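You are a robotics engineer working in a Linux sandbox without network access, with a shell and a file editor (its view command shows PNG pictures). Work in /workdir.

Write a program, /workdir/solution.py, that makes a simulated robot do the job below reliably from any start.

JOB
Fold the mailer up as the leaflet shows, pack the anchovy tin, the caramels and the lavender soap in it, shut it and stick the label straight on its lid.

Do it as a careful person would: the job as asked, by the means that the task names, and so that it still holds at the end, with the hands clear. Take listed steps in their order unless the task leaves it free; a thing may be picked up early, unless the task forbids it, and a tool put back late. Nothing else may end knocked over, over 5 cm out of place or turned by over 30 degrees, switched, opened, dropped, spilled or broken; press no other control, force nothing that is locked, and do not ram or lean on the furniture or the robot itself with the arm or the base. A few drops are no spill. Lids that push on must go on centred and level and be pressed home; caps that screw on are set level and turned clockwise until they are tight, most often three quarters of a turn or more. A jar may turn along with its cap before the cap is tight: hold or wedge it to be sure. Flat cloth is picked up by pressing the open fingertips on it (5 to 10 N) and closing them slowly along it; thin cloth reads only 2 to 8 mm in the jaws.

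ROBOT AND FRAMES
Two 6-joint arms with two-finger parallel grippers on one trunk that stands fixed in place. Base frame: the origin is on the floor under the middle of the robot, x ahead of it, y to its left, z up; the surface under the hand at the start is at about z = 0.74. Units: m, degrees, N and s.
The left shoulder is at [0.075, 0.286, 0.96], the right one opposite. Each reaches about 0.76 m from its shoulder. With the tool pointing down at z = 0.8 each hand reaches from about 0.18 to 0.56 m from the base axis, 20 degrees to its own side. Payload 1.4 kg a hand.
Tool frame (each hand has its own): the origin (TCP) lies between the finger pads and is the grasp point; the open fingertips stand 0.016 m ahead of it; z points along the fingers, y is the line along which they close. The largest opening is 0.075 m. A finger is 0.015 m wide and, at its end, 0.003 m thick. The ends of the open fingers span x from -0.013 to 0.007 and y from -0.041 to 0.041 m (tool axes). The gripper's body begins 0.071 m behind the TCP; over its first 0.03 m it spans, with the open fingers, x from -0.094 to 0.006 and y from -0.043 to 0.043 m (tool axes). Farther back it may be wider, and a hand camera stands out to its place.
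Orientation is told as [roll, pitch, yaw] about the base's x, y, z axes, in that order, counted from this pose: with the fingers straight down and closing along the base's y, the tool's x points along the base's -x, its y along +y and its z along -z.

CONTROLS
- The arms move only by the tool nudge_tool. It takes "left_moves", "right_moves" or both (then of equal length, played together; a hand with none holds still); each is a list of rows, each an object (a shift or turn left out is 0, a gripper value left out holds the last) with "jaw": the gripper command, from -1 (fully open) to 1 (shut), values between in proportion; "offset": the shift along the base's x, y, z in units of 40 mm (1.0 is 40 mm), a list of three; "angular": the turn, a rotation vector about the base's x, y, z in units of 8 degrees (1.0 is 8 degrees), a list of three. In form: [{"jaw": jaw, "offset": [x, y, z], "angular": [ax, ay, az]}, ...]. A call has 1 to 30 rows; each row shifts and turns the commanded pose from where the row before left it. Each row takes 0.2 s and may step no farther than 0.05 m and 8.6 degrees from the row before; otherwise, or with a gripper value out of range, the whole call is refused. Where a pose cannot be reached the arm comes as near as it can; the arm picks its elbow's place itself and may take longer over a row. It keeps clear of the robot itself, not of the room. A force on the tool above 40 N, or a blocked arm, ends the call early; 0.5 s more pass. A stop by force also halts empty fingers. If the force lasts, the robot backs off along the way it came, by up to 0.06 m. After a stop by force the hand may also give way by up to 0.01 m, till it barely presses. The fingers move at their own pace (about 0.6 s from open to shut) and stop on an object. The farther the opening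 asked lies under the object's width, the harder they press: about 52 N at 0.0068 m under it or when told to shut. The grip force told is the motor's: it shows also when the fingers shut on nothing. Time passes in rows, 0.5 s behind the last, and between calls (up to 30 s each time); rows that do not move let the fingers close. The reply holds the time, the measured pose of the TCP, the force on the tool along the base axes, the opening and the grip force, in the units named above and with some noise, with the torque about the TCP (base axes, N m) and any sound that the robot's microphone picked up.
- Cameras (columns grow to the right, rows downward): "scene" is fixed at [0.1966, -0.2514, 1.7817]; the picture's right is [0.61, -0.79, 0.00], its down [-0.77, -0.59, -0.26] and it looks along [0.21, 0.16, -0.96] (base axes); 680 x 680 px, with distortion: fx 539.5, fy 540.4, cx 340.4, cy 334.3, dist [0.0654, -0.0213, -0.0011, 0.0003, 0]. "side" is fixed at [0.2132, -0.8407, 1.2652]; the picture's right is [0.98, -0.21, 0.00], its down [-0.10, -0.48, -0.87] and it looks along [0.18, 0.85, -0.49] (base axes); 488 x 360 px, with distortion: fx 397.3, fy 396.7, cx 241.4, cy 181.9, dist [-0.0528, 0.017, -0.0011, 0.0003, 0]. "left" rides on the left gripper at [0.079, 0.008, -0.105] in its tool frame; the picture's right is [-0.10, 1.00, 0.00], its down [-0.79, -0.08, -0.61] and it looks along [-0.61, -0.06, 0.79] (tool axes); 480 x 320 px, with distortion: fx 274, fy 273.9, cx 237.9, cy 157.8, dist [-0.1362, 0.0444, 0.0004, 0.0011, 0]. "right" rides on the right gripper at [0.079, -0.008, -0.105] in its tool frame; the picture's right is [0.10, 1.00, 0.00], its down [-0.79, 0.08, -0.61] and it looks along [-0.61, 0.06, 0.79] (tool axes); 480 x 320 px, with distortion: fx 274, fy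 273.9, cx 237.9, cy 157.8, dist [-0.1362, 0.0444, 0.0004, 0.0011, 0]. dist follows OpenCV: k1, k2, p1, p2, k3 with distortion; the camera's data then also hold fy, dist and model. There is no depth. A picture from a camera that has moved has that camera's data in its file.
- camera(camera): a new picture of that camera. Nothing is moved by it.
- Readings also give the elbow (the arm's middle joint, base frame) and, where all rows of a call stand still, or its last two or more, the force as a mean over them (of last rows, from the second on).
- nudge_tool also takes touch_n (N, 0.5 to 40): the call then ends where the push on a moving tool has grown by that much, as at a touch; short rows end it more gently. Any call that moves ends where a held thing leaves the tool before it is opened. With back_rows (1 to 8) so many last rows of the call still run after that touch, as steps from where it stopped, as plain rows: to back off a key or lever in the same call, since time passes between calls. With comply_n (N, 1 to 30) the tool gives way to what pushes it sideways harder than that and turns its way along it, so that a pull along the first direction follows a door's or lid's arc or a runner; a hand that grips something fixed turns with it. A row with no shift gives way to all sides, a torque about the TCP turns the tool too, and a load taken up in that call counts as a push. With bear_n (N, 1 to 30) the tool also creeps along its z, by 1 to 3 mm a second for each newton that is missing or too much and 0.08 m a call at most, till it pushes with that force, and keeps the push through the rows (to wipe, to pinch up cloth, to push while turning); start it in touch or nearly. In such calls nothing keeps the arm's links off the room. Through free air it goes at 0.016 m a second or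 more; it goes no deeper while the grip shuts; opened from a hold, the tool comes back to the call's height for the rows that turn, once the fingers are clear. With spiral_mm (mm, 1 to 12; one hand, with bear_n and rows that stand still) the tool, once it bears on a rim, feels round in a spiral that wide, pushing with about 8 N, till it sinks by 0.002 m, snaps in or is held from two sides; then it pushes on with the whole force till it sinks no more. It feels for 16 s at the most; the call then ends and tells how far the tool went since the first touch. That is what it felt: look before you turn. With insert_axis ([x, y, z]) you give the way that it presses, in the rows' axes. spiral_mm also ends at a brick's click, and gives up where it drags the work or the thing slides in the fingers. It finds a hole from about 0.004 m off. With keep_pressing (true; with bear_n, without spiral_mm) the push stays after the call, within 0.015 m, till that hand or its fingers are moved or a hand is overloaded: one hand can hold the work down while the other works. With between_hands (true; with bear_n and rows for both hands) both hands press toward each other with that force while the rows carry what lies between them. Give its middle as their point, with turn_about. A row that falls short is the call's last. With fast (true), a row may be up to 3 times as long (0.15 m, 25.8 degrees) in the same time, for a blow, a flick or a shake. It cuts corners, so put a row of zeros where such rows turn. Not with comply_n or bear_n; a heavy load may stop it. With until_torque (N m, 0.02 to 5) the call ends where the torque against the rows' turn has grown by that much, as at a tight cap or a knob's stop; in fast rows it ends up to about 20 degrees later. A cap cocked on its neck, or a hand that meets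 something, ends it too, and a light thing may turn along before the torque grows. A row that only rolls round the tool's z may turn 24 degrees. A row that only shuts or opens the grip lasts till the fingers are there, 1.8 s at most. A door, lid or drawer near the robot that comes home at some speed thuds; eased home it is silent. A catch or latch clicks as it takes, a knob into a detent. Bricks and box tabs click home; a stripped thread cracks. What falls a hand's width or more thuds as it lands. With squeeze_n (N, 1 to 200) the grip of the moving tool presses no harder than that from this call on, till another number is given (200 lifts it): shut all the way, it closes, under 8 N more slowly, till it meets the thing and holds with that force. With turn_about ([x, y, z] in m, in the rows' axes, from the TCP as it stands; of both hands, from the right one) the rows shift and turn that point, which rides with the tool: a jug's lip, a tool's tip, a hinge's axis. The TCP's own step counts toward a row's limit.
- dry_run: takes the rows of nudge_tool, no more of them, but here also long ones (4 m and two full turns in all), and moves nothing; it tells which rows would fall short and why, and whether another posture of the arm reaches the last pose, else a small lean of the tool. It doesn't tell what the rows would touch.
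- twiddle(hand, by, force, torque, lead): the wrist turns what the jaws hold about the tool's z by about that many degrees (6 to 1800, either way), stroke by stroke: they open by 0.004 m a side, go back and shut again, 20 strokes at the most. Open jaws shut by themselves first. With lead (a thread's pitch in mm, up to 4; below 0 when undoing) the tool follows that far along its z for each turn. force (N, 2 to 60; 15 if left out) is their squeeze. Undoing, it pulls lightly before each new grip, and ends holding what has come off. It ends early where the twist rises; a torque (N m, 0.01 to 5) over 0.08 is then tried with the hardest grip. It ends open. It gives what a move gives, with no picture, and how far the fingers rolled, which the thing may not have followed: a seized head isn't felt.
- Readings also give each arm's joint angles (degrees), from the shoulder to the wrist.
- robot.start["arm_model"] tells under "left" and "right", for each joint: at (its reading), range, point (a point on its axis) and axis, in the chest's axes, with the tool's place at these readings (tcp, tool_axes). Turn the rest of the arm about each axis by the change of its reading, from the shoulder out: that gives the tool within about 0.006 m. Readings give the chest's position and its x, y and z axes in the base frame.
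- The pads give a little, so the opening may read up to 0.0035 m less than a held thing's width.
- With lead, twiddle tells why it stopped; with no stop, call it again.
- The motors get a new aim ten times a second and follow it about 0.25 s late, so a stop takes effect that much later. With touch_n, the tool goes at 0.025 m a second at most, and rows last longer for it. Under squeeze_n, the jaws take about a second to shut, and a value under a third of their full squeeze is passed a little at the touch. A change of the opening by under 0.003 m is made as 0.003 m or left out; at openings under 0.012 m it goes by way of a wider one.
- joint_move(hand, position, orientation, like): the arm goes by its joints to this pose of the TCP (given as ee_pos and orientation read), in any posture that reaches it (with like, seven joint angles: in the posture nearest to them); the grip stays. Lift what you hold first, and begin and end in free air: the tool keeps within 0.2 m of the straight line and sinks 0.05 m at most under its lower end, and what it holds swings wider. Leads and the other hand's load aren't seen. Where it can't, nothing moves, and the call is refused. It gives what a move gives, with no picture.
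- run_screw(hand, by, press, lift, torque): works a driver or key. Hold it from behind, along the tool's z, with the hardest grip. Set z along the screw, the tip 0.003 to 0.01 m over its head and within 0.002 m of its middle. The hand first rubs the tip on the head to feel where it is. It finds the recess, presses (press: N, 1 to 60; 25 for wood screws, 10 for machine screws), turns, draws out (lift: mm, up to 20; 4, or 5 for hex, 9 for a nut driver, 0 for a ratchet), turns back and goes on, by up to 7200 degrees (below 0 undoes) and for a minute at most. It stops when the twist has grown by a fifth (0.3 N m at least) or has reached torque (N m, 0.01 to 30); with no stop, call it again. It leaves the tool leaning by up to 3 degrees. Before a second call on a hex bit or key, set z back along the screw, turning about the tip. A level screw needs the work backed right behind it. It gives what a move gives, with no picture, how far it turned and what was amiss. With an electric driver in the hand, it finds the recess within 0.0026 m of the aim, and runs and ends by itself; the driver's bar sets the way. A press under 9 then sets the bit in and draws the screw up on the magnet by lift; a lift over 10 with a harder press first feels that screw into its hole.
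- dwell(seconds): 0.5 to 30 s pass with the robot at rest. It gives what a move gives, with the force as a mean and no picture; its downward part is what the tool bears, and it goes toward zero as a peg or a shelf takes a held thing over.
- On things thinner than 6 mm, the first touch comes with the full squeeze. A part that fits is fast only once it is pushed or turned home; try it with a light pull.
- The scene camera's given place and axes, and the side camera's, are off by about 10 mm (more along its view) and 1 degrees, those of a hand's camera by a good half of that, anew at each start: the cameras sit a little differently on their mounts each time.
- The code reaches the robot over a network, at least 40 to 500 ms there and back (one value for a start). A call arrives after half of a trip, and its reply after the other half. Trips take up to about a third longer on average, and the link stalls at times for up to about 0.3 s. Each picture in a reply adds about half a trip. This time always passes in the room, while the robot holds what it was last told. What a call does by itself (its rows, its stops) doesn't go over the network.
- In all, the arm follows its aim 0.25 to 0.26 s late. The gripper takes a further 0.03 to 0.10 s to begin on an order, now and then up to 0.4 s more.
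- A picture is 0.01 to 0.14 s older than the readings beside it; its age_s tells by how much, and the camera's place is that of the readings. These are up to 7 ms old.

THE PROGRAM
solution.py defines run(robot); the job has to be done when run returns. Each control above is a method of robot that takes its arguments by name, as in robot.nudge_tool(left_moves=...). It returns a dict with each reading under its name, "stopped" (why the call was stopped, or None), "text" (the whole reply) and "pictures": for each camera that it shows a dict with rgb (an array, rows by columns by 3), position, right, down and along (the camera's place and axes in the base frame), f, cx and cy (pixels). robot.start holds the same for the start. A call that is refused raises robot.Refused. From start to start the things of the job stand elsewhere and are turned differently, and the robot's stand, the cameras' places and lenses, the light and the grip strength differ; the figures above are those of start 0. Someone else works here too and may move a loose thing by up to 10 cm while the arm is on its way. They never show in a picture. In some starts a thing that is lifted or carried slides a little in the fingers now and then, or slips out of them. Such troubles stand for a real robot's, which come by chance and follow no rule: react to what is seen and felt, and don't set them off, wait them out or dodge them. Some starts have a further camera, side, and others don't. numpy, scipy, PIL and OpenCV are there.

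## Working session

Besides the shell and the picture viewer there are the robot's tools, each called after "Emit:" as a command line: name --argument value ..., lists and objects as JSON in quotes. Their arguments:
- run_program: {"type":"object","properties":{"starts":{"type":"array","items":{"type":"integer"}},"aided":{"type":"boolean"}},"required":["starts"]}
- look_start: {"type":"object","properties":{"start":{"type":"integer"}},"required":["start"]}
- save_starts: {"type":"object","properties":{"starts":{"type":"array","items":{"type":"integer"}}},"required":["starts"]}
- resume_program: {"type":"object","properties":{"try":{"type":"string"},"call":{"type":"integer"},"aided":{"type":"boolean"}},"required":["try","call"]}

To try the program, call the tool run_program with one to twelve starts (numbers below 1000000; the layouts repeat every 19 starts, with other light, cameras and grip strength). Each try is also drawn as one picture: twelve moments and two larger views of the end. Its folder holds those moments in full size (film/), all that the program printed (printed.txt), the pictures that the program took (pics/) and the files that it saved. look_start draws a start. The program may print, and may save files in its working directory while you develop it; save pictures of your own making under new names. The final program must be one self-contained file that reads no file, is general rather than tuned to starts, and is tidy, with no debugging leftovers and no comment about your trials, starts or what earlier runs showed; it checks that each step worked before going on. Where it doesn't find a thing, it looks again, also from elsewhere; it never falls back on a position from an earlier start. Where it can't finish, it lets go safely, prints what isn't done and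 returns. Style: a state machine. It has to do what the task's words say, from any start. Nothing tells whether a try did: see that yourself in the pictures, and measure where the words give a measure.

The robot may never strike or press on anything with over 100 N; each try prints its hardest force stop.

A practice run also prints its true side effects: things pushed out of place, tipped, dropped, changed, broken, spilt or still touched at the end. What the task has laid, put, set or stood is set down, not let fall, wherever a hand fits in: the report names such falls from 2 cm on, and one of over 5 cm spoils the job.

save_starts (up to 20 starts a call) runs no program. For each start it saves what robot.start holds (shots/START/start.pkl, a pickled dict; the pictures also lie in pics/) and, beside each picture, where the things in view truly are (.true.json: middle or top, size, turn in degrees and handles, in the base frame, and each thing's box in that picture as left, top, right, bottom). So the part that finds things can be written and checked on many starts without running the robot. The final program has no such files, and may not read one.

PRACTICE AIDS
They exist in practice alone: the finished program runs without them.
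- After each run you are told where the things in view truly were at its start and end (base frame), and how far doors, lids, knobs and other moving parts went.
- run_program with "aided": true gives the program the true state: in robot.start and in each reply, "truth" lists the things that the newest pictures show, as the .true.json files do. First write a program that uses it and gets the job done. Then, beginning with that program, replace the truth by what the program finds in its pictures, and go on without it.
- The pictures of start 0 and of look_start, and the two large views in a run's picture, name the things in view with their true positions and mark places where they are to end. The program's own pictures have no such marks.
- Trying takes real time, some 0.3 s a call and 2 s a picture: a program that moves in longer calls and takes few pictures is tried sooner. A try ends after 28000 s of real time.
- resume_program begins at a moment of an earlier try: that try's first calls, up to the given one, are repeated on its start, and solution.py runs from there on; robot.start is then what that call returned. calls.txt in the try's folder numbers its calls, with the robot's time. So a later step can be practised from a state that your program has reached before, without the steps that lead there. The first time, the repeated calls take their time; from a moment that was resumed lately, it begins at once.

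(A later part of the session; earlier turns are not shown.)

```bash
cd /workdir && cat src/f_pack.py src/g_lid.py
```

```text
# ---------------------------------------------------------------- the goods

GRASP = tip_at([-0.003, 0, 0.006], aim(0, 28, 0))  # the tool in the frame of a thing that it holds


def rim(name):
    """Points round a good, in its own frame."""
    corners = rectangle(*GOODS[name]["size"][:2])
    return np.c_[np.vstack([corners, (corners + np.roll(corners, 1, 0)) / 2]), [0.009] * 8]


class Packer(Folder):
    """The moves that carry the goods."""

    def __init__(self, hands):
        super().__init__(hands)
        self.carried, self.stowed = None, set()

    def find_good(self, name, stirred=0.002):
        self.take_views()
        if not self.locate(name, stirred):
            self.seek([name])

    def near_good(self, name, tool):
        """Travel to a pose in a good's frame, and make sure there that it has stayed."""
        hand, aimed = GOODS[name]["hand"], self.sight.pose(name) @ tool
        self.travel(hand, aimed, 0.09, OPEN)
        self.take_views([hand, "scene"])
        if not self.locate(name, 0.002) or length((self.sight.pose(name) @ tool - aimed)[:3, 3]) > 0.015:
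            raise Moved(f"the {name} has moved")

    def grasps(self, name, poses):
        """For poses of a good, the better of the two ways to take it, in its own frame, and the room that this leaves."""
        router, ways = self.router(GOODS[name]["hand"], OPEN, but=[name]), np.array([GRASP, frame(R=rz(180)) @ GRASP])
        rooms = np.array([np.minimum(router.room(poses @ way), router.room(poses @ shifted(way, 0.07 * UP))) for way in ways])
        return ways[rooms.argmax(0)], rooms.max(0)

    def places(self, name, turned=False):
        """Places on the table where a good could lie and be taken, and how much room it would have on a straight way there."""
        here, s = self.sight.pose(name), SIDE[GOODS[name]["hand"]]
        spots = plane(0.2, 0.6, 0.0, 0.64, TABLE, 0.025).reshape(-1, 3) * [1, s, 1]
        spots = spots[np.all([spots @ normal > offset + 0.06 for normal, offset in self.edges + [(AHEAD, 0.1)]], 0)]
        outward = np.degrees(np.arctan2(spots[:, 1] - s * 0.3, spots[:, 0] - 0.06))
        poses = np.array([frame(spot, rz(yaw) if turned else here[:3, :3]) for spot, yaw in zip(spots, outward)])
        slabs = self.solids(name) + [Slab(self.box @ T, PANELS[panel][3], CARD) for panel, T in self.panels().items()]
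        points = np.linspace(place(here, rim(name)), place(poses, rim(name)), 12)
        rooms = np.min([np.minimum(slab.distance(points), slab.distance(points - 0.008 * UP)).min(-1) for slab in slabs], 0)
        fit = (rooms[-1] > 0.03) & (self.grasps(name, poses)[1] > 0.018)
        return poses[fit], rooms[1:, fit].min(0) - min(rooms[0, 0] - 0.002, 0.008)

    def drag(self, name, to):
        """Slide a good along the table, with the fingertips pressed on its top."""
        hand, top = GOODS[name]["hand"], GOODS[name]["size"][2] * UP
        here, router = self.sight.pose(name), self.router(hand, SHUT, but=[name])
        outward = np.degrees(np.arctan2(here[1, 3] - SIDE[hand] * 0.3, here[0, 3] - 0.06))
        axes = [rz(outward + yaw) @ aim(roll, lean, 0) for roll in (0, 70, -70) for yaw in (0, -25, 25, -70, 70) for lean in (25, 35, 12, 48, 0, -15)]
        points = np.vstack([np.linspace(here[:3, 3], to, 6), here[:3, 3] + 0.05 * UP]) + top
        R = max(axes, key=lambda R: min(0.02, router.room([tip_at(p, R) for p in points]).min()))
        self.near_good(name, inverse(here) @ tip_at(here[:3, 3] + top + 0.025 * UP, R))
        start = self.sight.pose(name)[:3, 3]
        self.hands.go(hand, tip_at(start + top + 0.01 * UP, R), step=0.006, jaw=SHUT, rest=3, squeeze_n=200)
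        self.hands.go(hand, tip_at(start + top, R), step=0.004, push=-4 * UP, rest=1)
        self.take_along([hand], np.array([frame(shift) for shift in np.linspace(0, to - start, int(length(to - start) / 0.01) + 3)]))
        self.trace("dragged", hand)
        self.sight.suppose(name, frame(to, here[:3, :3]), 0.004, 10)
        self.let_go(hand, 0.05)
        self.hands.grip(hand, OPEN)
        self.find_good(name)

    def fetch(self, name):
        """Draw a good to where it can be taken, if it can't be where it lies."""
        for _ in range(3):
            here = self.sight.pose(name)
            if self.grasps(name, here[None])[1][0] > 0.008:
                return
            poses, room = self.places(name)
            self.expect(len(poses), f"there is no place to take the {name} from")
            self.drag(name, poses[(length(poses[:, :3, 3] - here[:3, 3]) - 30 * np.minimum(room, 0)).argmin(), :3, 3])

    def holding(self, name):
        return abs(self.hands[GOODS[name]["hand"]].opening - GOODS[name]["size"][1]) < 0.008

    def pick(self, name):
        hand = GOODS[name]["hand"]
        self.fetch(name)
        grasp = self.grasps(name, self.sight.pose(name)[None])[0][0]
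        self.near_good(name, shifted(grasp, 0.035 * UP))
        tool = self.sight.pose(name) @ grasp
        self.hands.go(hand, shifted(tool, 0.022 * UP), tool, step=0.008, rest=1, free=True)
        self.hands.settle(hand)
        self.hands.grip(hand, SHUT, squeeze_n=14)
        self.carried = name
        self.trace(f"gripped {self.hands[hand].opening}", hand)
        self.expect(self.holding(name), f"the {name} isn't in the jaws")
        del self.sight.heights[name]
        self.loads[hand], self.hands.carrying = place(inverse(GRASP), rim(name) * [0.85, 0.75, 1]), True

    def put(self, name, pose, height, lean=0.0):
        """Carry a good at a height and set it down; with a lean, its one long edge comes first."""
        hand, width = GOODS[name]["hand"], GOODS[name]["size"][1]
        tool = pose @ frame(UP * width / 2 * np.sin(np.radians(abs(lean))), rx(lean)) @ GRASP
        self.travel(hand, shifted(tool, 0.008 * UP), height)
        self.expect(self.holding(name), f"the {name} has slipped out")
        self.hands.settle(hand)
        self.hands.go(hand, tool, step=0.003, push=-1.5 * UP, rest=1)
        self.trace(f"set {self.hands[hand].opening}", hand)
        self.release(hand, width + 0.005)
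        self.hands.go(hand, shifted(tool, pose[:3, :3] @ rx(lean) @ (0.025 * UP)), step=0.007)
        self.sight.suppose(name, pose, 0.004, 4)
        self.rise(hand, 0.09)

    def release(self, hand, opening):
        self.hands.carrying = False
        self.loads.pop(hand, None)
        self.hands.grip(hand, jaws_at(min(opening, 0.075)), squeeze_n=200)

    def clear_away(self, name, busy):
        """Move a good away from some points: slide it if there is a free way, else carry it."""
        self.find_good(name)
        for turned in (False, True):
            poses, room = self.places(name, turned)
            apart = length(poses[:, None, :2, 3] - busy[:, :2]).min(1, initial=1.0)
            worth = np.minimum(apart, 0.2) - 0.15 * length(poses[:, :3, 3] - self.sight.pose(name)[:3, 3])
            free = (room > 0) & (apart > 0.11)
            if not turned and free.any():
                return self.drag(name, poses[np.where(free, worth, -1).argmax(), :3, 3])
        self.expect(len(poses), f"there is no place to put the {name} aside")
        self.pick(name)
        self.put(name, poses[worth.argmax()], 0.035)

    @staticmethod
    def bed(name):
        return frame([0.004, GOODS[name]["bed"], CARD])

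    def inside(self, name):
        return name in self.sight.heights and (abs(place(inverse(self.box) @ self.sight.pose(name), rim(name))[:, :2]) < [0.064, 0.096]).all()

    def pack(self, name):
        hand = GOODS[name]["hand"]
        if hand not in self.loads:
            self.find_good(name)
        if not self.inside(name):
            if hand not in self.loads:
                self.pick(name)
            self.approach(hand, self.bed(name) @ shifted(GRASP, 0.085 * UP), 0.095)
            self.put(name, self.box @ self.bed(name), 0.0, GOODS[name]["lean"])
            self.find_good(name, 0.004)
        self.expect(self.inside(name), f"the {name} doesn't lie in the mailer")
        self.stowed.add(name)
        del self.sight.heights[name]


# ---------------------------------------------------------------- the lid and the label

LID_TOP = 0.0657
LABEL_PLACE = frame([0.0, -0.02, LID_TOP])  # as the leaflet shows it from above


def across(tilt, lean=30.0):
    """Axes of the right tool with its jaws across the lid's edge."""
    return aim(0, tilt, 0) @ DOWN @ aim(90, 0, lean)


class Closer(Packer):
    """The moves that shut the mailer and label it."""

    peeled = labelled = False

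    def fold_wing(self, hand, fold):
        s, wing, helper = SIDE[hand], hand + " wing", OTHER[hand]
        swings = [(48, -6, -32), (46, -2, -31), (40, 39, -30)]

        def station(a):
            lid = self.angles["lid"] + np.interp(a, [0, 18, 45, 90, 155], [0, 11, 8, 2, -5])
            T = folded({**self.angles, wing: a, "lid": lid})[wing]
            R = sided(hand, *[np.interp(a, [0, 75, 155], k) for k in zip(*swings)])
            return tip_at(place(T, [0.176, s * 0.129, -0.005]), R), T[:3, 2], np.zeros(3)

        self.press_side(helper, 14, 18, -0.015)
        self.approach(hand, shifted(station(self.angles[wing] - 18)[0], [0, 0.04 * s, 0.01]), 0.12, SHUT)
        self.go(hand, station(self.angles[wing] - 18)[0], step=0.012, rest=1, free=True)
        self.hands.settle(hand)
        force = self.swing(hand, wing, fold, station, 2.0, most=4.5, step=10, gain=100)
        self.set_crease(hand, wing, station, min(force, 1.5))
        self.leave(hand, -0.012 * station(self.angles[wing])[1], 0.06)
        self.lift_off(helper)

    def crease_tuck(self, fold):
        """Pinch the tuck flap and turn it forward about its crease, while the lid is bent back."""
        def pinched(lid, tuck, depth=0.25):
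            T = folded({**self.angles, "lid": lid, "tuck": tuck})["tuck"]
            return tip_at(place(T, [depth, 0.0, CARD / 2]), across(self.angles["back"] - 90 + lid + tuck, 34))

        def bend(*stops):
            for last, stop in zip(stops, stops[1:]):
                marks = np.linspace(last, stop, 7)[1:]
                self.angles.update(lid=stop[0], tuck=stop[1])
                self.follow({"right": [pinched(*m[:2]) for m in marks]}, pushes={"right": [m[2] * AHEAD for m in marks]})
                self.trace(f"bent {stop}", "right")

        self.press_side("left", 14, 20, -0.015)
        self.approach("right", shifted(pinched(self.angles["lid"], self.angles["tuck"], 0.257), -0.1 * LEFT), 0.15, jaws_at(0.04))
        lid, tuck = self.angles["lid"], self.angles["tuck"]
        self.go("right", pinched(lid, tuck), step=0.012, rest=1, free=True)
        self.hands.settle("right")
        self.hands.grip("right", SHUT, squeeze_n=30)
        self.trace(f"pinched {self.hands['right'].opening}", "right")
        bend((lid, tuck, 0), *[stop for stop in ((-3, 28, 2.2), (-10, 66, 3.0)) if stop[1] > tuck + 10], (-22, fold, 3.4))
        self.hands.call("dwell", seconds=8)
        self.folds["tuck"] = fold
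        bend((-22, fold, 3.4), (-8, 78, 1.2), (2, 58, -0.5))
        self.hands.grip("right", jaws_at(0.03), squeeze_n=200)
        self.go("right", pinched(0, 58, 0.305), step=0.015)
        self.lift_off("left")

    def shut_lid(self, tuck):
        """Lead the open right fingertips, one on the tuck flap and one behind the lid.

        The flap is bent no farther than it takes to get it in: its spring holds the lid shut.
        """
        # For each stop: the angles of the lid and the flap; how far (mm) from their crease the one tip lies on the
        # flap, and the other down the lid and off it; and the push (N) down the lid and into it.
        stops = [[0, 44, 38, -26, 16, 0, 0], [2, 63, 36, -14, 16, 1.2, 0], [6, 80, 35, -2, 14, 2.8, -0.3], [9, 96, 34, 12, 7, 3.7, -0.5],
                 [12, tuck - 8, 34, 22, 0, 4, -0.3], [30, tuck - 6, 34, 24, 0, 3.6, 2.0], [45, tuck - 5, 34, 26, 0, 2.8, 2.2],
                 [56, tuck, 34, 27, 0, 2.5, 2.2], [69, tuck, 33, 27, 0, 2, 2.4], [73, 75, 27, 26, 0, 0.5, 3],
                 [81, 25, 22, 25, 0, 0, 3.5], [91, -8, 22, 24, 0, 0, 7]]

        def station(stop):
            panels = folded({**self.angles, "lid": stop[0], "tuck": stop[1]})
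            lead = place(panels["tuck"], [0.2368 + stop[2] / 1000, 0.015, 0])
            trail = place(panels["lid"], [0.2368 - stop[3] / 1000, 0.015, -stop[4] / 1000])
            R = across(np.degrees(np.arctan2(trail[2] - lead[2], trail[0] - lead[0])))
            return tip_at((lead + trail) / 2, R), jaws_at(length(lead - trail)), panels["lid"][:3, :3] @ [-stop[5], 0, stop[6]]

        first, jaw, _ = station(stops[0])
        self.approach("right", first, 0.205, jaw)
        self.hands.settle("right")
        for last, stop in zip(stops, stops[1:]):
            poses, jaws, pushes = zip(*[station(k) for k in np.linspace(last, stop, 5)[1:]])
            self.angles.update(lid=stop[0], tuck=max(stop[1], 90))
            self.follow({"right": poses}, {"right": jaws}, {"right": pushes}, squeeze_n=20)
            self.trace(f"forked {stop[:5]} {self.hands['right'].opening}", "right")
        self.hands.call("dwell", seconds=15)
        self.let_go("right", 0.05)

    def peel_label(self, lean):
        """Pinch the free end of the label and draw it off the feeder."""
        def at(x, z, tilt):
            return self.sight.pose("feeder") @ tip_at([x, 0, z], across(tilt, lean))

        router = self.router("right", jaws_at(0.03), but=["feeder"])
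        tilt = max((50, 56, 62, 68, 45), key=lambda t: min(0.015, router.room([at(-0.075, 0.078, t), at(-0.03, 0.165, t)]).min()))
        aimed = at(-0.075, 0.078, tilt)
        self.travel("right", aimed, 0.11, jaws_at(0.03))
        self.take_views(["right", "scene"])
        if not self.locate("feeder", 0.001) or length((at(-0.075, 0.078, tilt) - aimed)[:3, 3]) > 0.012:
            raise Moved("the label feeder has moved")
        self.hands.go("right", at(-0.06, 0.076, tilt), at(-0.032, 0.073, tilt), step=0.006, rest=1, free=True)
        self.hands.settle("right")
        self.hands.grip("right", SHUT, squeeze_n=20)
        self.trace(f"pinched {self.hands['right'].opening}", "right")
        self.hands.go("right", at(-0.034, 0.095, tilt), at(-0.03, 0.125, tilt), at(-0.03, 0.165, tilt + 5), step=0.005, rest=1)
        self.peeled = True
        self.loads["right"] = place(inverse(tip_at([0, 0, 0], across(90, lean))), [[x, y, 0] for x in (0.03, 0.07) for y in (-0.04, 0.04)])

    def lay_label(self, lean):
        """Set the far edge of the label on the lid, and lower the rest about it."""
        def arc(a):
            return LABEL_PLACE @ tip_at([0.048 - 0.073 * np.cos(np.radians(a)), 0, 0.073 * np.sin(np.radians(a))], across(55, lean))

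        self.approach("right", shifted(arc(42), 0.025 * UP), 0.16)
        self.go("right", shifted(arc(42), 0.008 * UP), step=0.008, rest=1, free=True)
        self.hands.settle("right")
        self.follow({"right": [arc(a) for a in np.linspace(42, 22, 8)]}, rest=1)
        self.follow({"right": [arc(a) for a in np.linspace(22, 3, 8)]}, pushes={"right": -1.5 * UP}, rest=1)
        self.loads.pop("right", None)
        self.go("right", shifted(arc(3), [0.004, 0, 0.006]), step=0.002, jaw=jaws_at(0.014), squeeze_n=200, rest=2)
        self.go("right", shifted(arc(3), [-0.012, 0, 0.008]), step=0.002, rest=2)
        self.go("right", shifted(arc(3), [-0.035, 0, 0.012]), step=0.003, rest=2)

    def dab_label(self, where=LABEL_PLACE):
        """Press the label on all over with the open fingertips, from its far edge to its near one."""
        def at(x, z):
            return where @ tip_at([x, 0, z], aim(0, 12, 0), SPINE)

        self.approach("right", at(0.036, 0.03), 0.11, jaws_at(0.022))
        for opening in (0.022, 0.066):
            self.go("right", at(0.036, 0.012), jaw=jaws_at(opening), rest=2)
            for x in np.linspace(0.039, -0.041, 8):
                self.follow({"right": [at(x, z) for z in (0.008, 0.003, 0, 0, 0, 0, 0.002, 0.008)]},
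                            pushes={"right": [-force * UP for force in (0, 0, 3, 8, 8, 8, 0, 0)]})
        self.rise("right", 0.12)

    def find_label(self):
        """The local pose of the label, if it lies on the lid."""
        self.look(0.002)
        self.sight.suppose("label", self.box @ LABEL_PLACE)
        where = inverse(self.box) @ self.sight.pose("label") if self.locate("label", 0.004) else None
        del self.sight.heights["label"]
        return where if where is not None and length(where[:2, 3]) < 0.06 else None

    def stick_label(self, lean):
        where = self.find_label() if self.peeled and "right" not in self.loads else None
        if where is None:
            if "right" not in self.loads:
                self.peel_label(lean)
            self.lay_label(lean)
            self.go("right", LABEL_PLACE @ tip_at([-0.06, 0, 0.06], across(30, lean)), rest=1, free=True)
            where = self.find_label()
        self.expect(where is not None, "the label isn't on the lid")
        self.dab_label(frame(where[:3, 3], rz(wrap(heading(where), 90))))
        self.labelled = True
```

```bash
cd /workdir && cat src/h_plan.py src/z_job.py
```

```text
# ---------------------------------------------------------------- making room

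COARSE = BALLS[(RADII >= 0.025) | (BALLS[:, 0] == 3) & (BALLS[:, 3] > 0.005) | (BALLS[:, 3] == -0.086) & (abs(BALLS[:, 2]) > 0.02)
               | (BALLS[:, 1] == -0.1)]
PIVOT = np.array([0.04, 0.0, 0.0])  # the middle of the blank
HOME = on_table(0, 0, 0)
AMPLE, LEAST = 0.022, 0.006


def thinned(points, step=0.012):
    return np.unique(np.round(points / step), axis=0) * step


def apart(poses, pose):
    """How far poses on the table are from one; a turn counts by how far it takes a point 0.15 m out."""
    return np.hypot(length(poses[..., :3, 3] - pose[:3, 3]), 0.15 * length(poses[..., :3, 0] - pose[:3, 0]))


class Puppet:
    """An arm in a rehearsal: it is always where it is told to be."""

    goal, contact, opening = HOME, TIP, 0.0
    pose = property(lambda self: self.goal)
    tip = property(lambda self: place(self.goal, TIP))


class Rehearsal(Hands):
    """Stands in for the hands, and notes where they and the card would go."""

    def __init__(self, worker):
        self.worker, self.arms = worker, {h: Puppet() for h in HANDS}
        self.stops, self.pairs, self.card = {}, [], np.zeros((0, 3))

    def call(self, *_, **__):
        pass

    settle = call

    def grip(self, hand, jaw, **_):
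        self[hand].opening = 0.075 * (1 - np.mean(jaw)) / 2

    def follow(self, paths, jaws=None, rest=0, pushes=None, **_):
        for hand, path in paths.items():
            arm, jaw, push = self[hand], (jaws or {}).get(hand), (pushes or {}).get(hand)
            if jaw is not None:
                self.grip(hand, jaw)
            stops = zip(path, np.broadcast_to(0.0 if push is None else push, (len(path), 3)))
            for arm.goal, push in list(stops)[::-5][::-1]:
                self.stops.setdefault(hand, []).append((arm.goal, place(arm.goal, arm.contact), push, arm.opening))
        if len(self.stops) == 2:
            self.pairs.append([len(self.stops[h]) - 1 for h in HANDS])
        self.card, self.heard = thinned(np.vstack([self.card, place(HOME, self.worker.outline())])), "click"


class Understudy(Closer):
    """Goes through a step without moving or looking, with the mailer at the origin."""

    box = HOME

    def __init__(self, worker):
        self.hands, self.sight = Rehearsal(self), SimpleNamespace(root=worker.sight.root)
        self.angles, self.square, self.locked = dict(worker.angles), set(worker.square), set(worker.locked)
        self.folds, self.loads = {}, {}

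    def check(self, *_):
        pass

    expect = check

    def approach(self, hand, local, height, jaw=None):
        self.follow({hand: [local]}, {hand: jaw})

    reach = approach

    def pack(self, name):
        for height in (0.0, 0.1):
            self.approach(GOODS[name]["hand"], self.bed(name) @ shifted(GRASP, height * UP), height, jaws_at(0.05))

    def stick_label(self, lean):
        self.lay_label(lean)
        self.dab_label()


class Planner(Closer):
    """Finds a place at which the arms have room for the next steps, and slides the mailer there."""

    def rehearsals(self, steps):
        """For each step in turn, a rehearsal of each of its ways."""
        worker = self
        for step in steps:
            doubles = [Understudy(worker) for _ in step.ways]
            for worker, way in zip(doubles, step.ways):
                getattr(worker, step.moves)(*way)
            yield [double.hands for double in doubles]

    def card_room(self, points):
        """How far the card keeps from the robot and from the things that are to stay where they are."""
        return np.min([off_robot(points)] + [slab.distance(points) for slab in self.solids(*GOODS)], 0).min(-1)

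    def margins(self, rehearsal, stations):
        """The least room that a rehearsed step has with the mailer at each station."""
        if len(stations) > 150:
            return np.concatenate([self.margins(rehearsal, part) for part in np.array_split(stations, len(stations) // 100 + 1)])
        shifts, radii, ordered = stations @ inverse(HOME), COARSE[:, 4], {}
        rooms = [self.card_room(place(shifts, rehearsal.card))]
        rooms += [stations[:, :3, 3] @ normal - offset - 0.03 for normal, offset in self.edges]
        for hand, stops in rehearsal.stops.items():
            arm, (poses, points, pushes, openings) = self.hands[hand], map(np.array, zip(*stops))
            q, points, pushes = arm.posture(shifts[:, None] @ poses), place(shifts, points), pushes @ np.swapaxes(shifts[:, :3, :3], 1, 2)
            _, origins, axes = arm.chain(q)
            led = q - arm.errors[:6] + (np.cross(axes, points[..., None, :] - origins) * pushes[..., None, :]).sum(-1) / STIFFNESS
            balls, ordered[hand] = balls_at(arm, q, openings, COARSE), balls_at(arm, led, openings, COARSE)
            rooms += [np.minimum(arm.slack(q) + 0.004, (arm.room(led) + 4) * 0.003).min(1),
                      (off_robot(ordered[hand]) - radii).min((1, 2)) + 0.004]
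            rooms += [(slab.distance(balls) - radii).min((1, 2)) for slab in self.solids(*GOODS)]
            rooms += [np.where(pushes[..., 2] < -0.9, points @ normal - offset + 0.01, 1).min(1) for normal, offset in self.edges]
        if rehearsal.pairs:
            near, (left, right) = COARSE[:, 0] < 2, (ordered[h][:, list(stops)] for h, stops in zip(HANDS, zip(*rehearsal.pairs)))
            rooms += [between(one[:, :, near], radii[near], other, radii).min(1) + 0.002 for one, other in ((left, right), (right, left))]
        return np.min(rooms, 0)

    def best_station(self, steps):
        """Where to do the next steps, and which of them: a lack of room is weighed against sliding the mailer once more."""
        places = [(x, y, yaw) for x in np.arange(0.3, 0.49, 0.02) for y in np.arange(-0.09, 0.25, 0.03) for yaw in range(-24, 41, 8)]
        stations = np.array([self.box] + [on_table(*p) for p in places])
        rooms = np.array([np.max([self.margins(way, stations) for way in ways], 0) for ways in self.rehearsals(steps)])
        lacks = (np.maximum(AMPLE - rooms, 0) / 0.014) ** 2 + 0.5 * apart(stations, on_table(0.38, 0, 0))
        ahead, stays = np.zeros(len(stations)), 0
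        for lack in lacks[::-1]:
            stays = 1 + stays * (ahead <= ahead.min() + 1)
            ahead = lack + np.minimum(ahead, ahead.min() + 1)
        far = apart(stations, self.box)
        best = (ahead + 2 * far + (far > 1e-4)).argmin()
        self.trace(f"station for {stays[best]} steps, worth {rooms[:stays[best], best].min() * 1e3:.0f}")
        return stations[best], steps[:stays[best]]

    def way_to(self, station):
        """Poses of the mailer, close together, that lead to a station: by way of a place where it has room to turn."""
        first, last = (np.r_[place(T, PIVOT)[:2], heading(T)] for T in (self.box, station))
        outline, ways = thinned(self.outline()), []
        for swing in {wrap(last[2] - first[2]), (last[2] - first[2]) % 360, (last[2] - first[2]) % -360}:
            end = np.r_[last[:2], first[2] + swing]
            ways += [[first, end]] + [[first, np.r_[spot, first[2]], np.r_[spot, end[2]], end]
                                      for spot in [first[:2], last[:2], *plane(0.3, 0.5, -0.08, 0.21, 0, 0.04).reshape(-1, 3)[:, :2]]]

        def poses(way):
            stops = [stop for a, b in zip(way, way[1:])
                     for stop in np.linspace(a, b, int(np.ceil(length((b - a) * [1, 1, 0.0035]) / 0.02)) + 1)[1:]]
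            return np.array([on_table(*stop) @ frame(-PIVOT) for stop in [first] + stops])

        def worth(path):
            room = np.min([self.card_room(place(path, outline))] + [place(path, PIVOT) @ n - offset - 0.06 for n, offset in self.edges], 0)
            return np.minimum(room - min(room[0] - 0.002, room[-1] - 0.002, AMPLE), 0).sum() - 0.0005 * len(path)

        return max(map(poses, ways), key=worth)

    def handhold(self, hand, to):
        """The local pose in which a hand presses on the mailer to slide it to a pose, and the point of the tool that presses."""
        spot = frame([-0.005, SIDE[hand] * (0.14 if self.angles[hand + " outer"] < 15 else 0.035), CARD])
        if max(self.angles["front"], self.angles["back"]) < 25:
            middle, swing = place(self.box, [0.03, 0, CARD]), wrap(heading(to) - heading(self.box))
            nearer = [0.38, 0.0, middle[2]] - (middle + place(to, [0.03, 0, CARD])) / 2
            spot = inverse(self.box) @ frame(middle + nearer * min(1, 0.045 / length(nearer)), rz(-swing / 2)) @ frame(SIDE[hand] * 0.08 * LEFT)
        poses, point = [spot @ tip_at([0, 0, 0], sided(hand, yaw, ahead, leftward))
                        for leftward in (-25, -38, -15) for ahead in (10, 25, -5) for yaw in (0, 30, -30, -60, 60, -90)], TIP
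        if hand in self.locked:
            poses, point = [self.on_side(hand, -0.005, twist) for twist in (14, 28, 0, 42, -14)], FLANK
        among, beyond = self.router(hand, SHUT), Router(self.hands, hand, self.solids(*GOODS), 0.0)
        beyond.other = place(to @ inverse(self.box), beyond.other)
        rooms = np.minimum(among.room(self.box @ frame(0.012 * UP) @ poses), beyond.room(to @ poses))
        return poses[np.minimum(rooms, 0.015 if point is TIP else 0.008).argmax()], point

    def slide(self, path):
        """Press on the mailer with both hands and take it along some poses."""
        holds, start = {}, self.box
        for hand in sorted(HANDS, key=lambda h: -SIDE[h] * self.hands[h].tip[1]):
            pose, self.hands[hand].contact = holds[hand] = self.handhold(hand, path[-1])
            self.travel(hand, start @ shifted(pose, 0.015 * UP), 0.05 + pose[2, 3], SHUT)
        self.look(cameras=["scene", *HANDS])
        if apart(start, self.box) > 0.012:
            raise Moved("the mailer has moved")
        self.follow({h: line(shifted(pose, 0.015 * UP), pose, 0.005) for h, (pose, _) in holds.items()}, pushes=dict.fromkeys(HANDS, -4 * UP), rest=2)
        self.take_along(HANDS, np.array([moved(A, gap(B, A) * k) for A, B in zip([self.box, *path], path) for k in (0.33, 0.67, 1)]) @ inverse(self.box))
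        self.sight.suppose("mailer", path[-1])
        self.expect(self.look(0.012), "the mailer can't be seen")

    def low_points(self, rehearsal, station):
        """Where the card and the hands come near the table in a rehearsed step."""
        shift, points = station @ inverse(HOME), [place(station @ inverse(HOME), rehearsal.card)]
        for hand, stops in rehearsal.stops.items():
            poses, _, _, openings = map(np.array, zip(*stops))
            balls = balls_at(self.hands[hand], self.hands[hand].posture(shift @ poses), openings)
            points += [(balls + RADII[:, None] * way).reshape(-1, 3) for way in np.vstack([np.eye(3), -np.eye(3)])]
        points = np.vstack(points)
        return thinned(points[points[:, 2] < TABLE + 0.03], 0.008)

    def clear(self, now, later):
        """Move the goods that lie at some points, to where they won't be in the way later either."""
        for name in GOODS:
            if name in self.sight.heights and not self.inside(name) and self.solid(name).distance(now).min() < 0.012:
                self.trace(f"clearing {name}")
                self.clear_away(name, np.vstack([now, later()]))
                self.park(GOODS[name]["hand"])

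    def arrange(self, steps, afresh):
        """Make room for the first of the steps. Gives the way to do it that has the most."""
        def busy():
            return np.vstack([self.low_points(max(ways, key=lambda way: min(AMPLE, self.margins(way, station[None])[0])), station)
                              for ways in self.rehearsals(covered) if ways[0].pairs])

        def rooms():
            return np.minimum([self.margins(way, self.box[None])[0] for way in ways], AMPLE)

        ways, station, covered = next(self.rehearsals(steps)), self.box, steps
        self.trace(f"rooms {rooms() * 1e3}")
        if afresh or rooms().max() < LEAST:
            station, covered = self.best_station(steps)
        if apart(station, self.box) > 0.001:
            path = self.way_to(station)
            self.trace(f"to {station[:2, 3] * 1e3} {heading(station):.0f} in {len(path)}")
            self.clear(place(path, thinned(self.outline())).reshape(-1, 3), busy)
            for stroke in np.array_split(path[1:], (len(path) + 4) // 6):
                self.slide(stroke)
            for _ in range(2):
                if rooms().max() < LEAST + 0.004 or apart(station, self.box) > 0.012:
                    self.slide([station])
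            for hand in HANDS:
                self.park(hand)
            self.trace(f"rooms {rooms() * 1e3}")
        best = rooms().argmax()
        if ways[best].pairs:
            self.clear(self.low_points(ways[best], self.box), busy)
        return steps[0].ways[best]


# ---------------------------------------------------------------- the job

# A step: whether it is done, its moves, the choices of arguments for them, and how far creases may be folded afterwards.
Step = namedtuple("Step", "name done moves ways ranges")
ATTEMPTS, MISHAPS = 5, 30
# For each kind of crease: its first and its greatest fold, the angle to which it should spring back, and the least that will do.
FOLDS = {"back": (150, 160, 86, 74), "front": (152, 160, 86, 74), "ear": (142, 158, 86, 66), "wing": (155, 165, 92, 74),
         "tuck": (105, 125, 55, 38)}


class Job(Planner):
    """The state machine. Each state is a method that gives the next state."""

    def __init__(self, hands):
        super().__init__(hands)
        self.step, self.way, self.attempts, self.mishaps, self.surveyed = None, None, Counter(), 0, False

    def further(self, crease):
        """How far to fold a crease for it to spring back as it should."""
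        first, most, aim, _ = FOLDS[crease.split()[-1]]
        last = self.folds.get(crease, 0.0)
        return first if last < first else min(last + max(aim - self.angles[crease], 0.0) / 0.55, most)

    def stays(self, crease, short):
        """Whether a crease is no more than so many degrees short of its angle, or will do and can't be folded farther."""
        _, most, aim, least = FOLDS[crease.split()[-1]]
        return self.angles[crease] > (least if self.folds.get(crease, 0.0) >= most else aim - short)

    def agenda(self):
        """The steps in their order."""
        a, further, stays, sides = self.angles, self.further, self.stays, ("right", "left")
        begun = bool(self.locked) or max(a[c] for c in CREASES if "ear" in c) > 30
        back = {("back",): (20, 116), ("lid",): (-16, 24), **{(h + " wing",): (-8, 32) for h in HANDS},
                **{(h + " back ear",): (-24, 12) for h in HANDS}}
        steps = [Step("crease the front and back walls", min(a["front"], a["back"]) > 24, "crease_walls", [(h,) for h in sides],
                      {("back",): (0, 72), ("front",): (0, 72)}),
                 Step("raise the back wall", a["back"] > 43, "overfold_back", [(h, 105) for h in HANDS], back),
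                 Step("stand the back wall up", begun or stays("back", 5), "overfold_back", [(h, further("back")) for h in HANDS], back),
                 Step("stand the front wall up", begun or stays("front", 5), "overfold_front", [(h, further("front")) for h in sides],
                      {("front",): (20, 116), **{(h + " front ear",): (-24, 12) for h in HANDS}})]
        for hand, end in (("right", "front"), ("left", "front"), ("right", "back"), ("left", "back")):
            ear = f"{hand} {end} ear"
            steps.append(Step(f"fold the {ear} in", a[hand + " outer"] > 35 or stays(ear, 11), "fold_ear",
                              [(hand, end, further(ear))], {(ear,): (-20, 120)}))
        for hand in sides:
            bends = {(hand + " outer",): (0, 96), (hand + " top", hand + " inner"): (0, 30)}
            steps.append(Step(f"raise the {hand} side", a[hand + " outer"] > 35, "raise_side", [(hand,)], bends))
            steps.append(Step(f"roll the {hand} side in", hand in self.locked, "roll_side", [(hand, twist) for twist in (3, 12)],
                              {(hand + " outer",): (0, 96), (hand + " top",): (0, 92), (hand + " inner",): (0, 116)}))
        steps += [Step(f"pack the {name}", name in self.stowed, "pack", [(name,)], {}) for name in GOODS]
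        for hand in sides:
            wing = hand + " wing"
            steps.append(Step(f"fold the {wing} in", a["lid"] > 60 or stays(wing, 11), "fold_wing", [(hand, further(wing))],
                              {("lid",): (-20, 28), (wing,): (0, 120)}))
        steps.append(Step("crease the tuck flap", a["lid"] > 60 or stays("tuck", 10), "crease_tuck", [(further("tuck"),)],
                          {("lid",): (-20, 28), ("tuck",): (0, 100)}))
        steps.append(Step("shut the lid", a["lid"] > 85, "shut_lid", [(110,)], {("lid",): (0, 96)}))
        steps.append(Step("stick the label on", self.labelled, "stick_label", [(-15,)], {}))
        return steps

    def withdraw(self, hand):
        """Ease any push, let go of the card, and draw back; a load stays in the jaws."""
        arm = self.hands[hand]
        if hand in self.loads and self.hands.carrying and not self.holding(self.carried):
            self.release(hand, 0.075)
        self.hands.ease(hand)
        if hand not in self.loads and arm.opening > 0.0015:
            self.hands.grip(hand, jaws_at(min(arm.opening + 0.02, 0.075)), squeeze_n=200)
        arm.contact, router = TIP, self.router(hand)
        if arm.tip[2] < TABLE + 0.14:
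            ways = [shifted(arm.goal, 0.07 * unit(k * UP - arm.goal[:3, 2])) for k in (0, 1, 100)]
            self.hands.go(hand, max(ways, key=lambda T: router.room(line(arm.goal, T, 0.01)).sum()), step=0.012)

    # ------------------------------------------------------------ states

    def surveying(self):
        self.survey()
        self.surveyed = True
        return "choosing"

    def choosing(self):
        self.step = next((step for step in self.agenda() if not step.done), None)
        if self.step is None:
            return "finishing"
        self.attempts[self.step.name] += 1
        return "arranging" if self.attempts[self.step.name] <= ATTEMPTS else "finishing"

    def arranging(self):
        self.way = self.arrange([step for step in self.agenda() if not step.done], self.way is None)
        return "working"

    def working(self):
        self.trace(f"== {self.step.name} {self.way}")
        getattr(self, self.step.moves)(*self.way)
        return "checking"

    def checking(self):
        for hand in HANDS:
            self.park(hand)
        self.expect(self.check(self.step.ranges, 0.005), "the mailer can't be seen")
        if self.step.moves == "roll_side" and self.attempts[self.step.name] > 1 and self.angles[self.way[0] + " outer"] > 82:
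            self.lock(self.way[0])
        return "choosing"

    def recovering(self):
        """Get the hands clear, and find out how things stand."""
        self.mishaps += 1
        if self.mishaps > MISHAPS:
            return "finishing"
        if not self.surveyed:
            return "surveying"
        for move in (self.withdraw, self.park):
            for hand in sorted(HANDS, key=lambda h: h == self.holder):
                with suppress(Trouble):
                    move(hand)
        if not self.reassess(self.step.ranges):
            self.seek(["mailer"])
        loose = [name for name in GOODS if name not in self.stowed and not (self.hands.carrying and name == self.carried)]
        lost = [thing for thing in ["feeder"] * (not self.peeled) + loose if not self.locate(thing, 0.003)]
        if lost:
            self.seek(lost)
        return "choosing"

    def finishing(self):
        for hand in HANDS:
            with suppress(Trouble, self.hands.robot.Refused):
                self.rise(hand, 0.1)
                self.park(hand) if self.surveyed else self.stand_aside(hand)
        left = [step.name for step in self.agenda() if not step.done] if self.surveyed else ["find the things"]
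        print("Not done: " + "; ".join(left) if left else "The mailer is folded, packed, shut and labelled.")

    def advance(self, state):
        """Go through one state. Gives the next, or None at the end."""
        try:
            return getattr(self, state)()
        except (Trouble, self.hands.robot.Refused) as trouble:
            print(f"While {state}: {trouble}")
            if isinstance(trouble, Moved) and self.step:
                self.attempts[self.step.name] -= 0.75
            return "recovering"


def run(robot):
    job, state = Job(Hands(robot)), "surveying"
    while state:
        state = job.advance(state)
```

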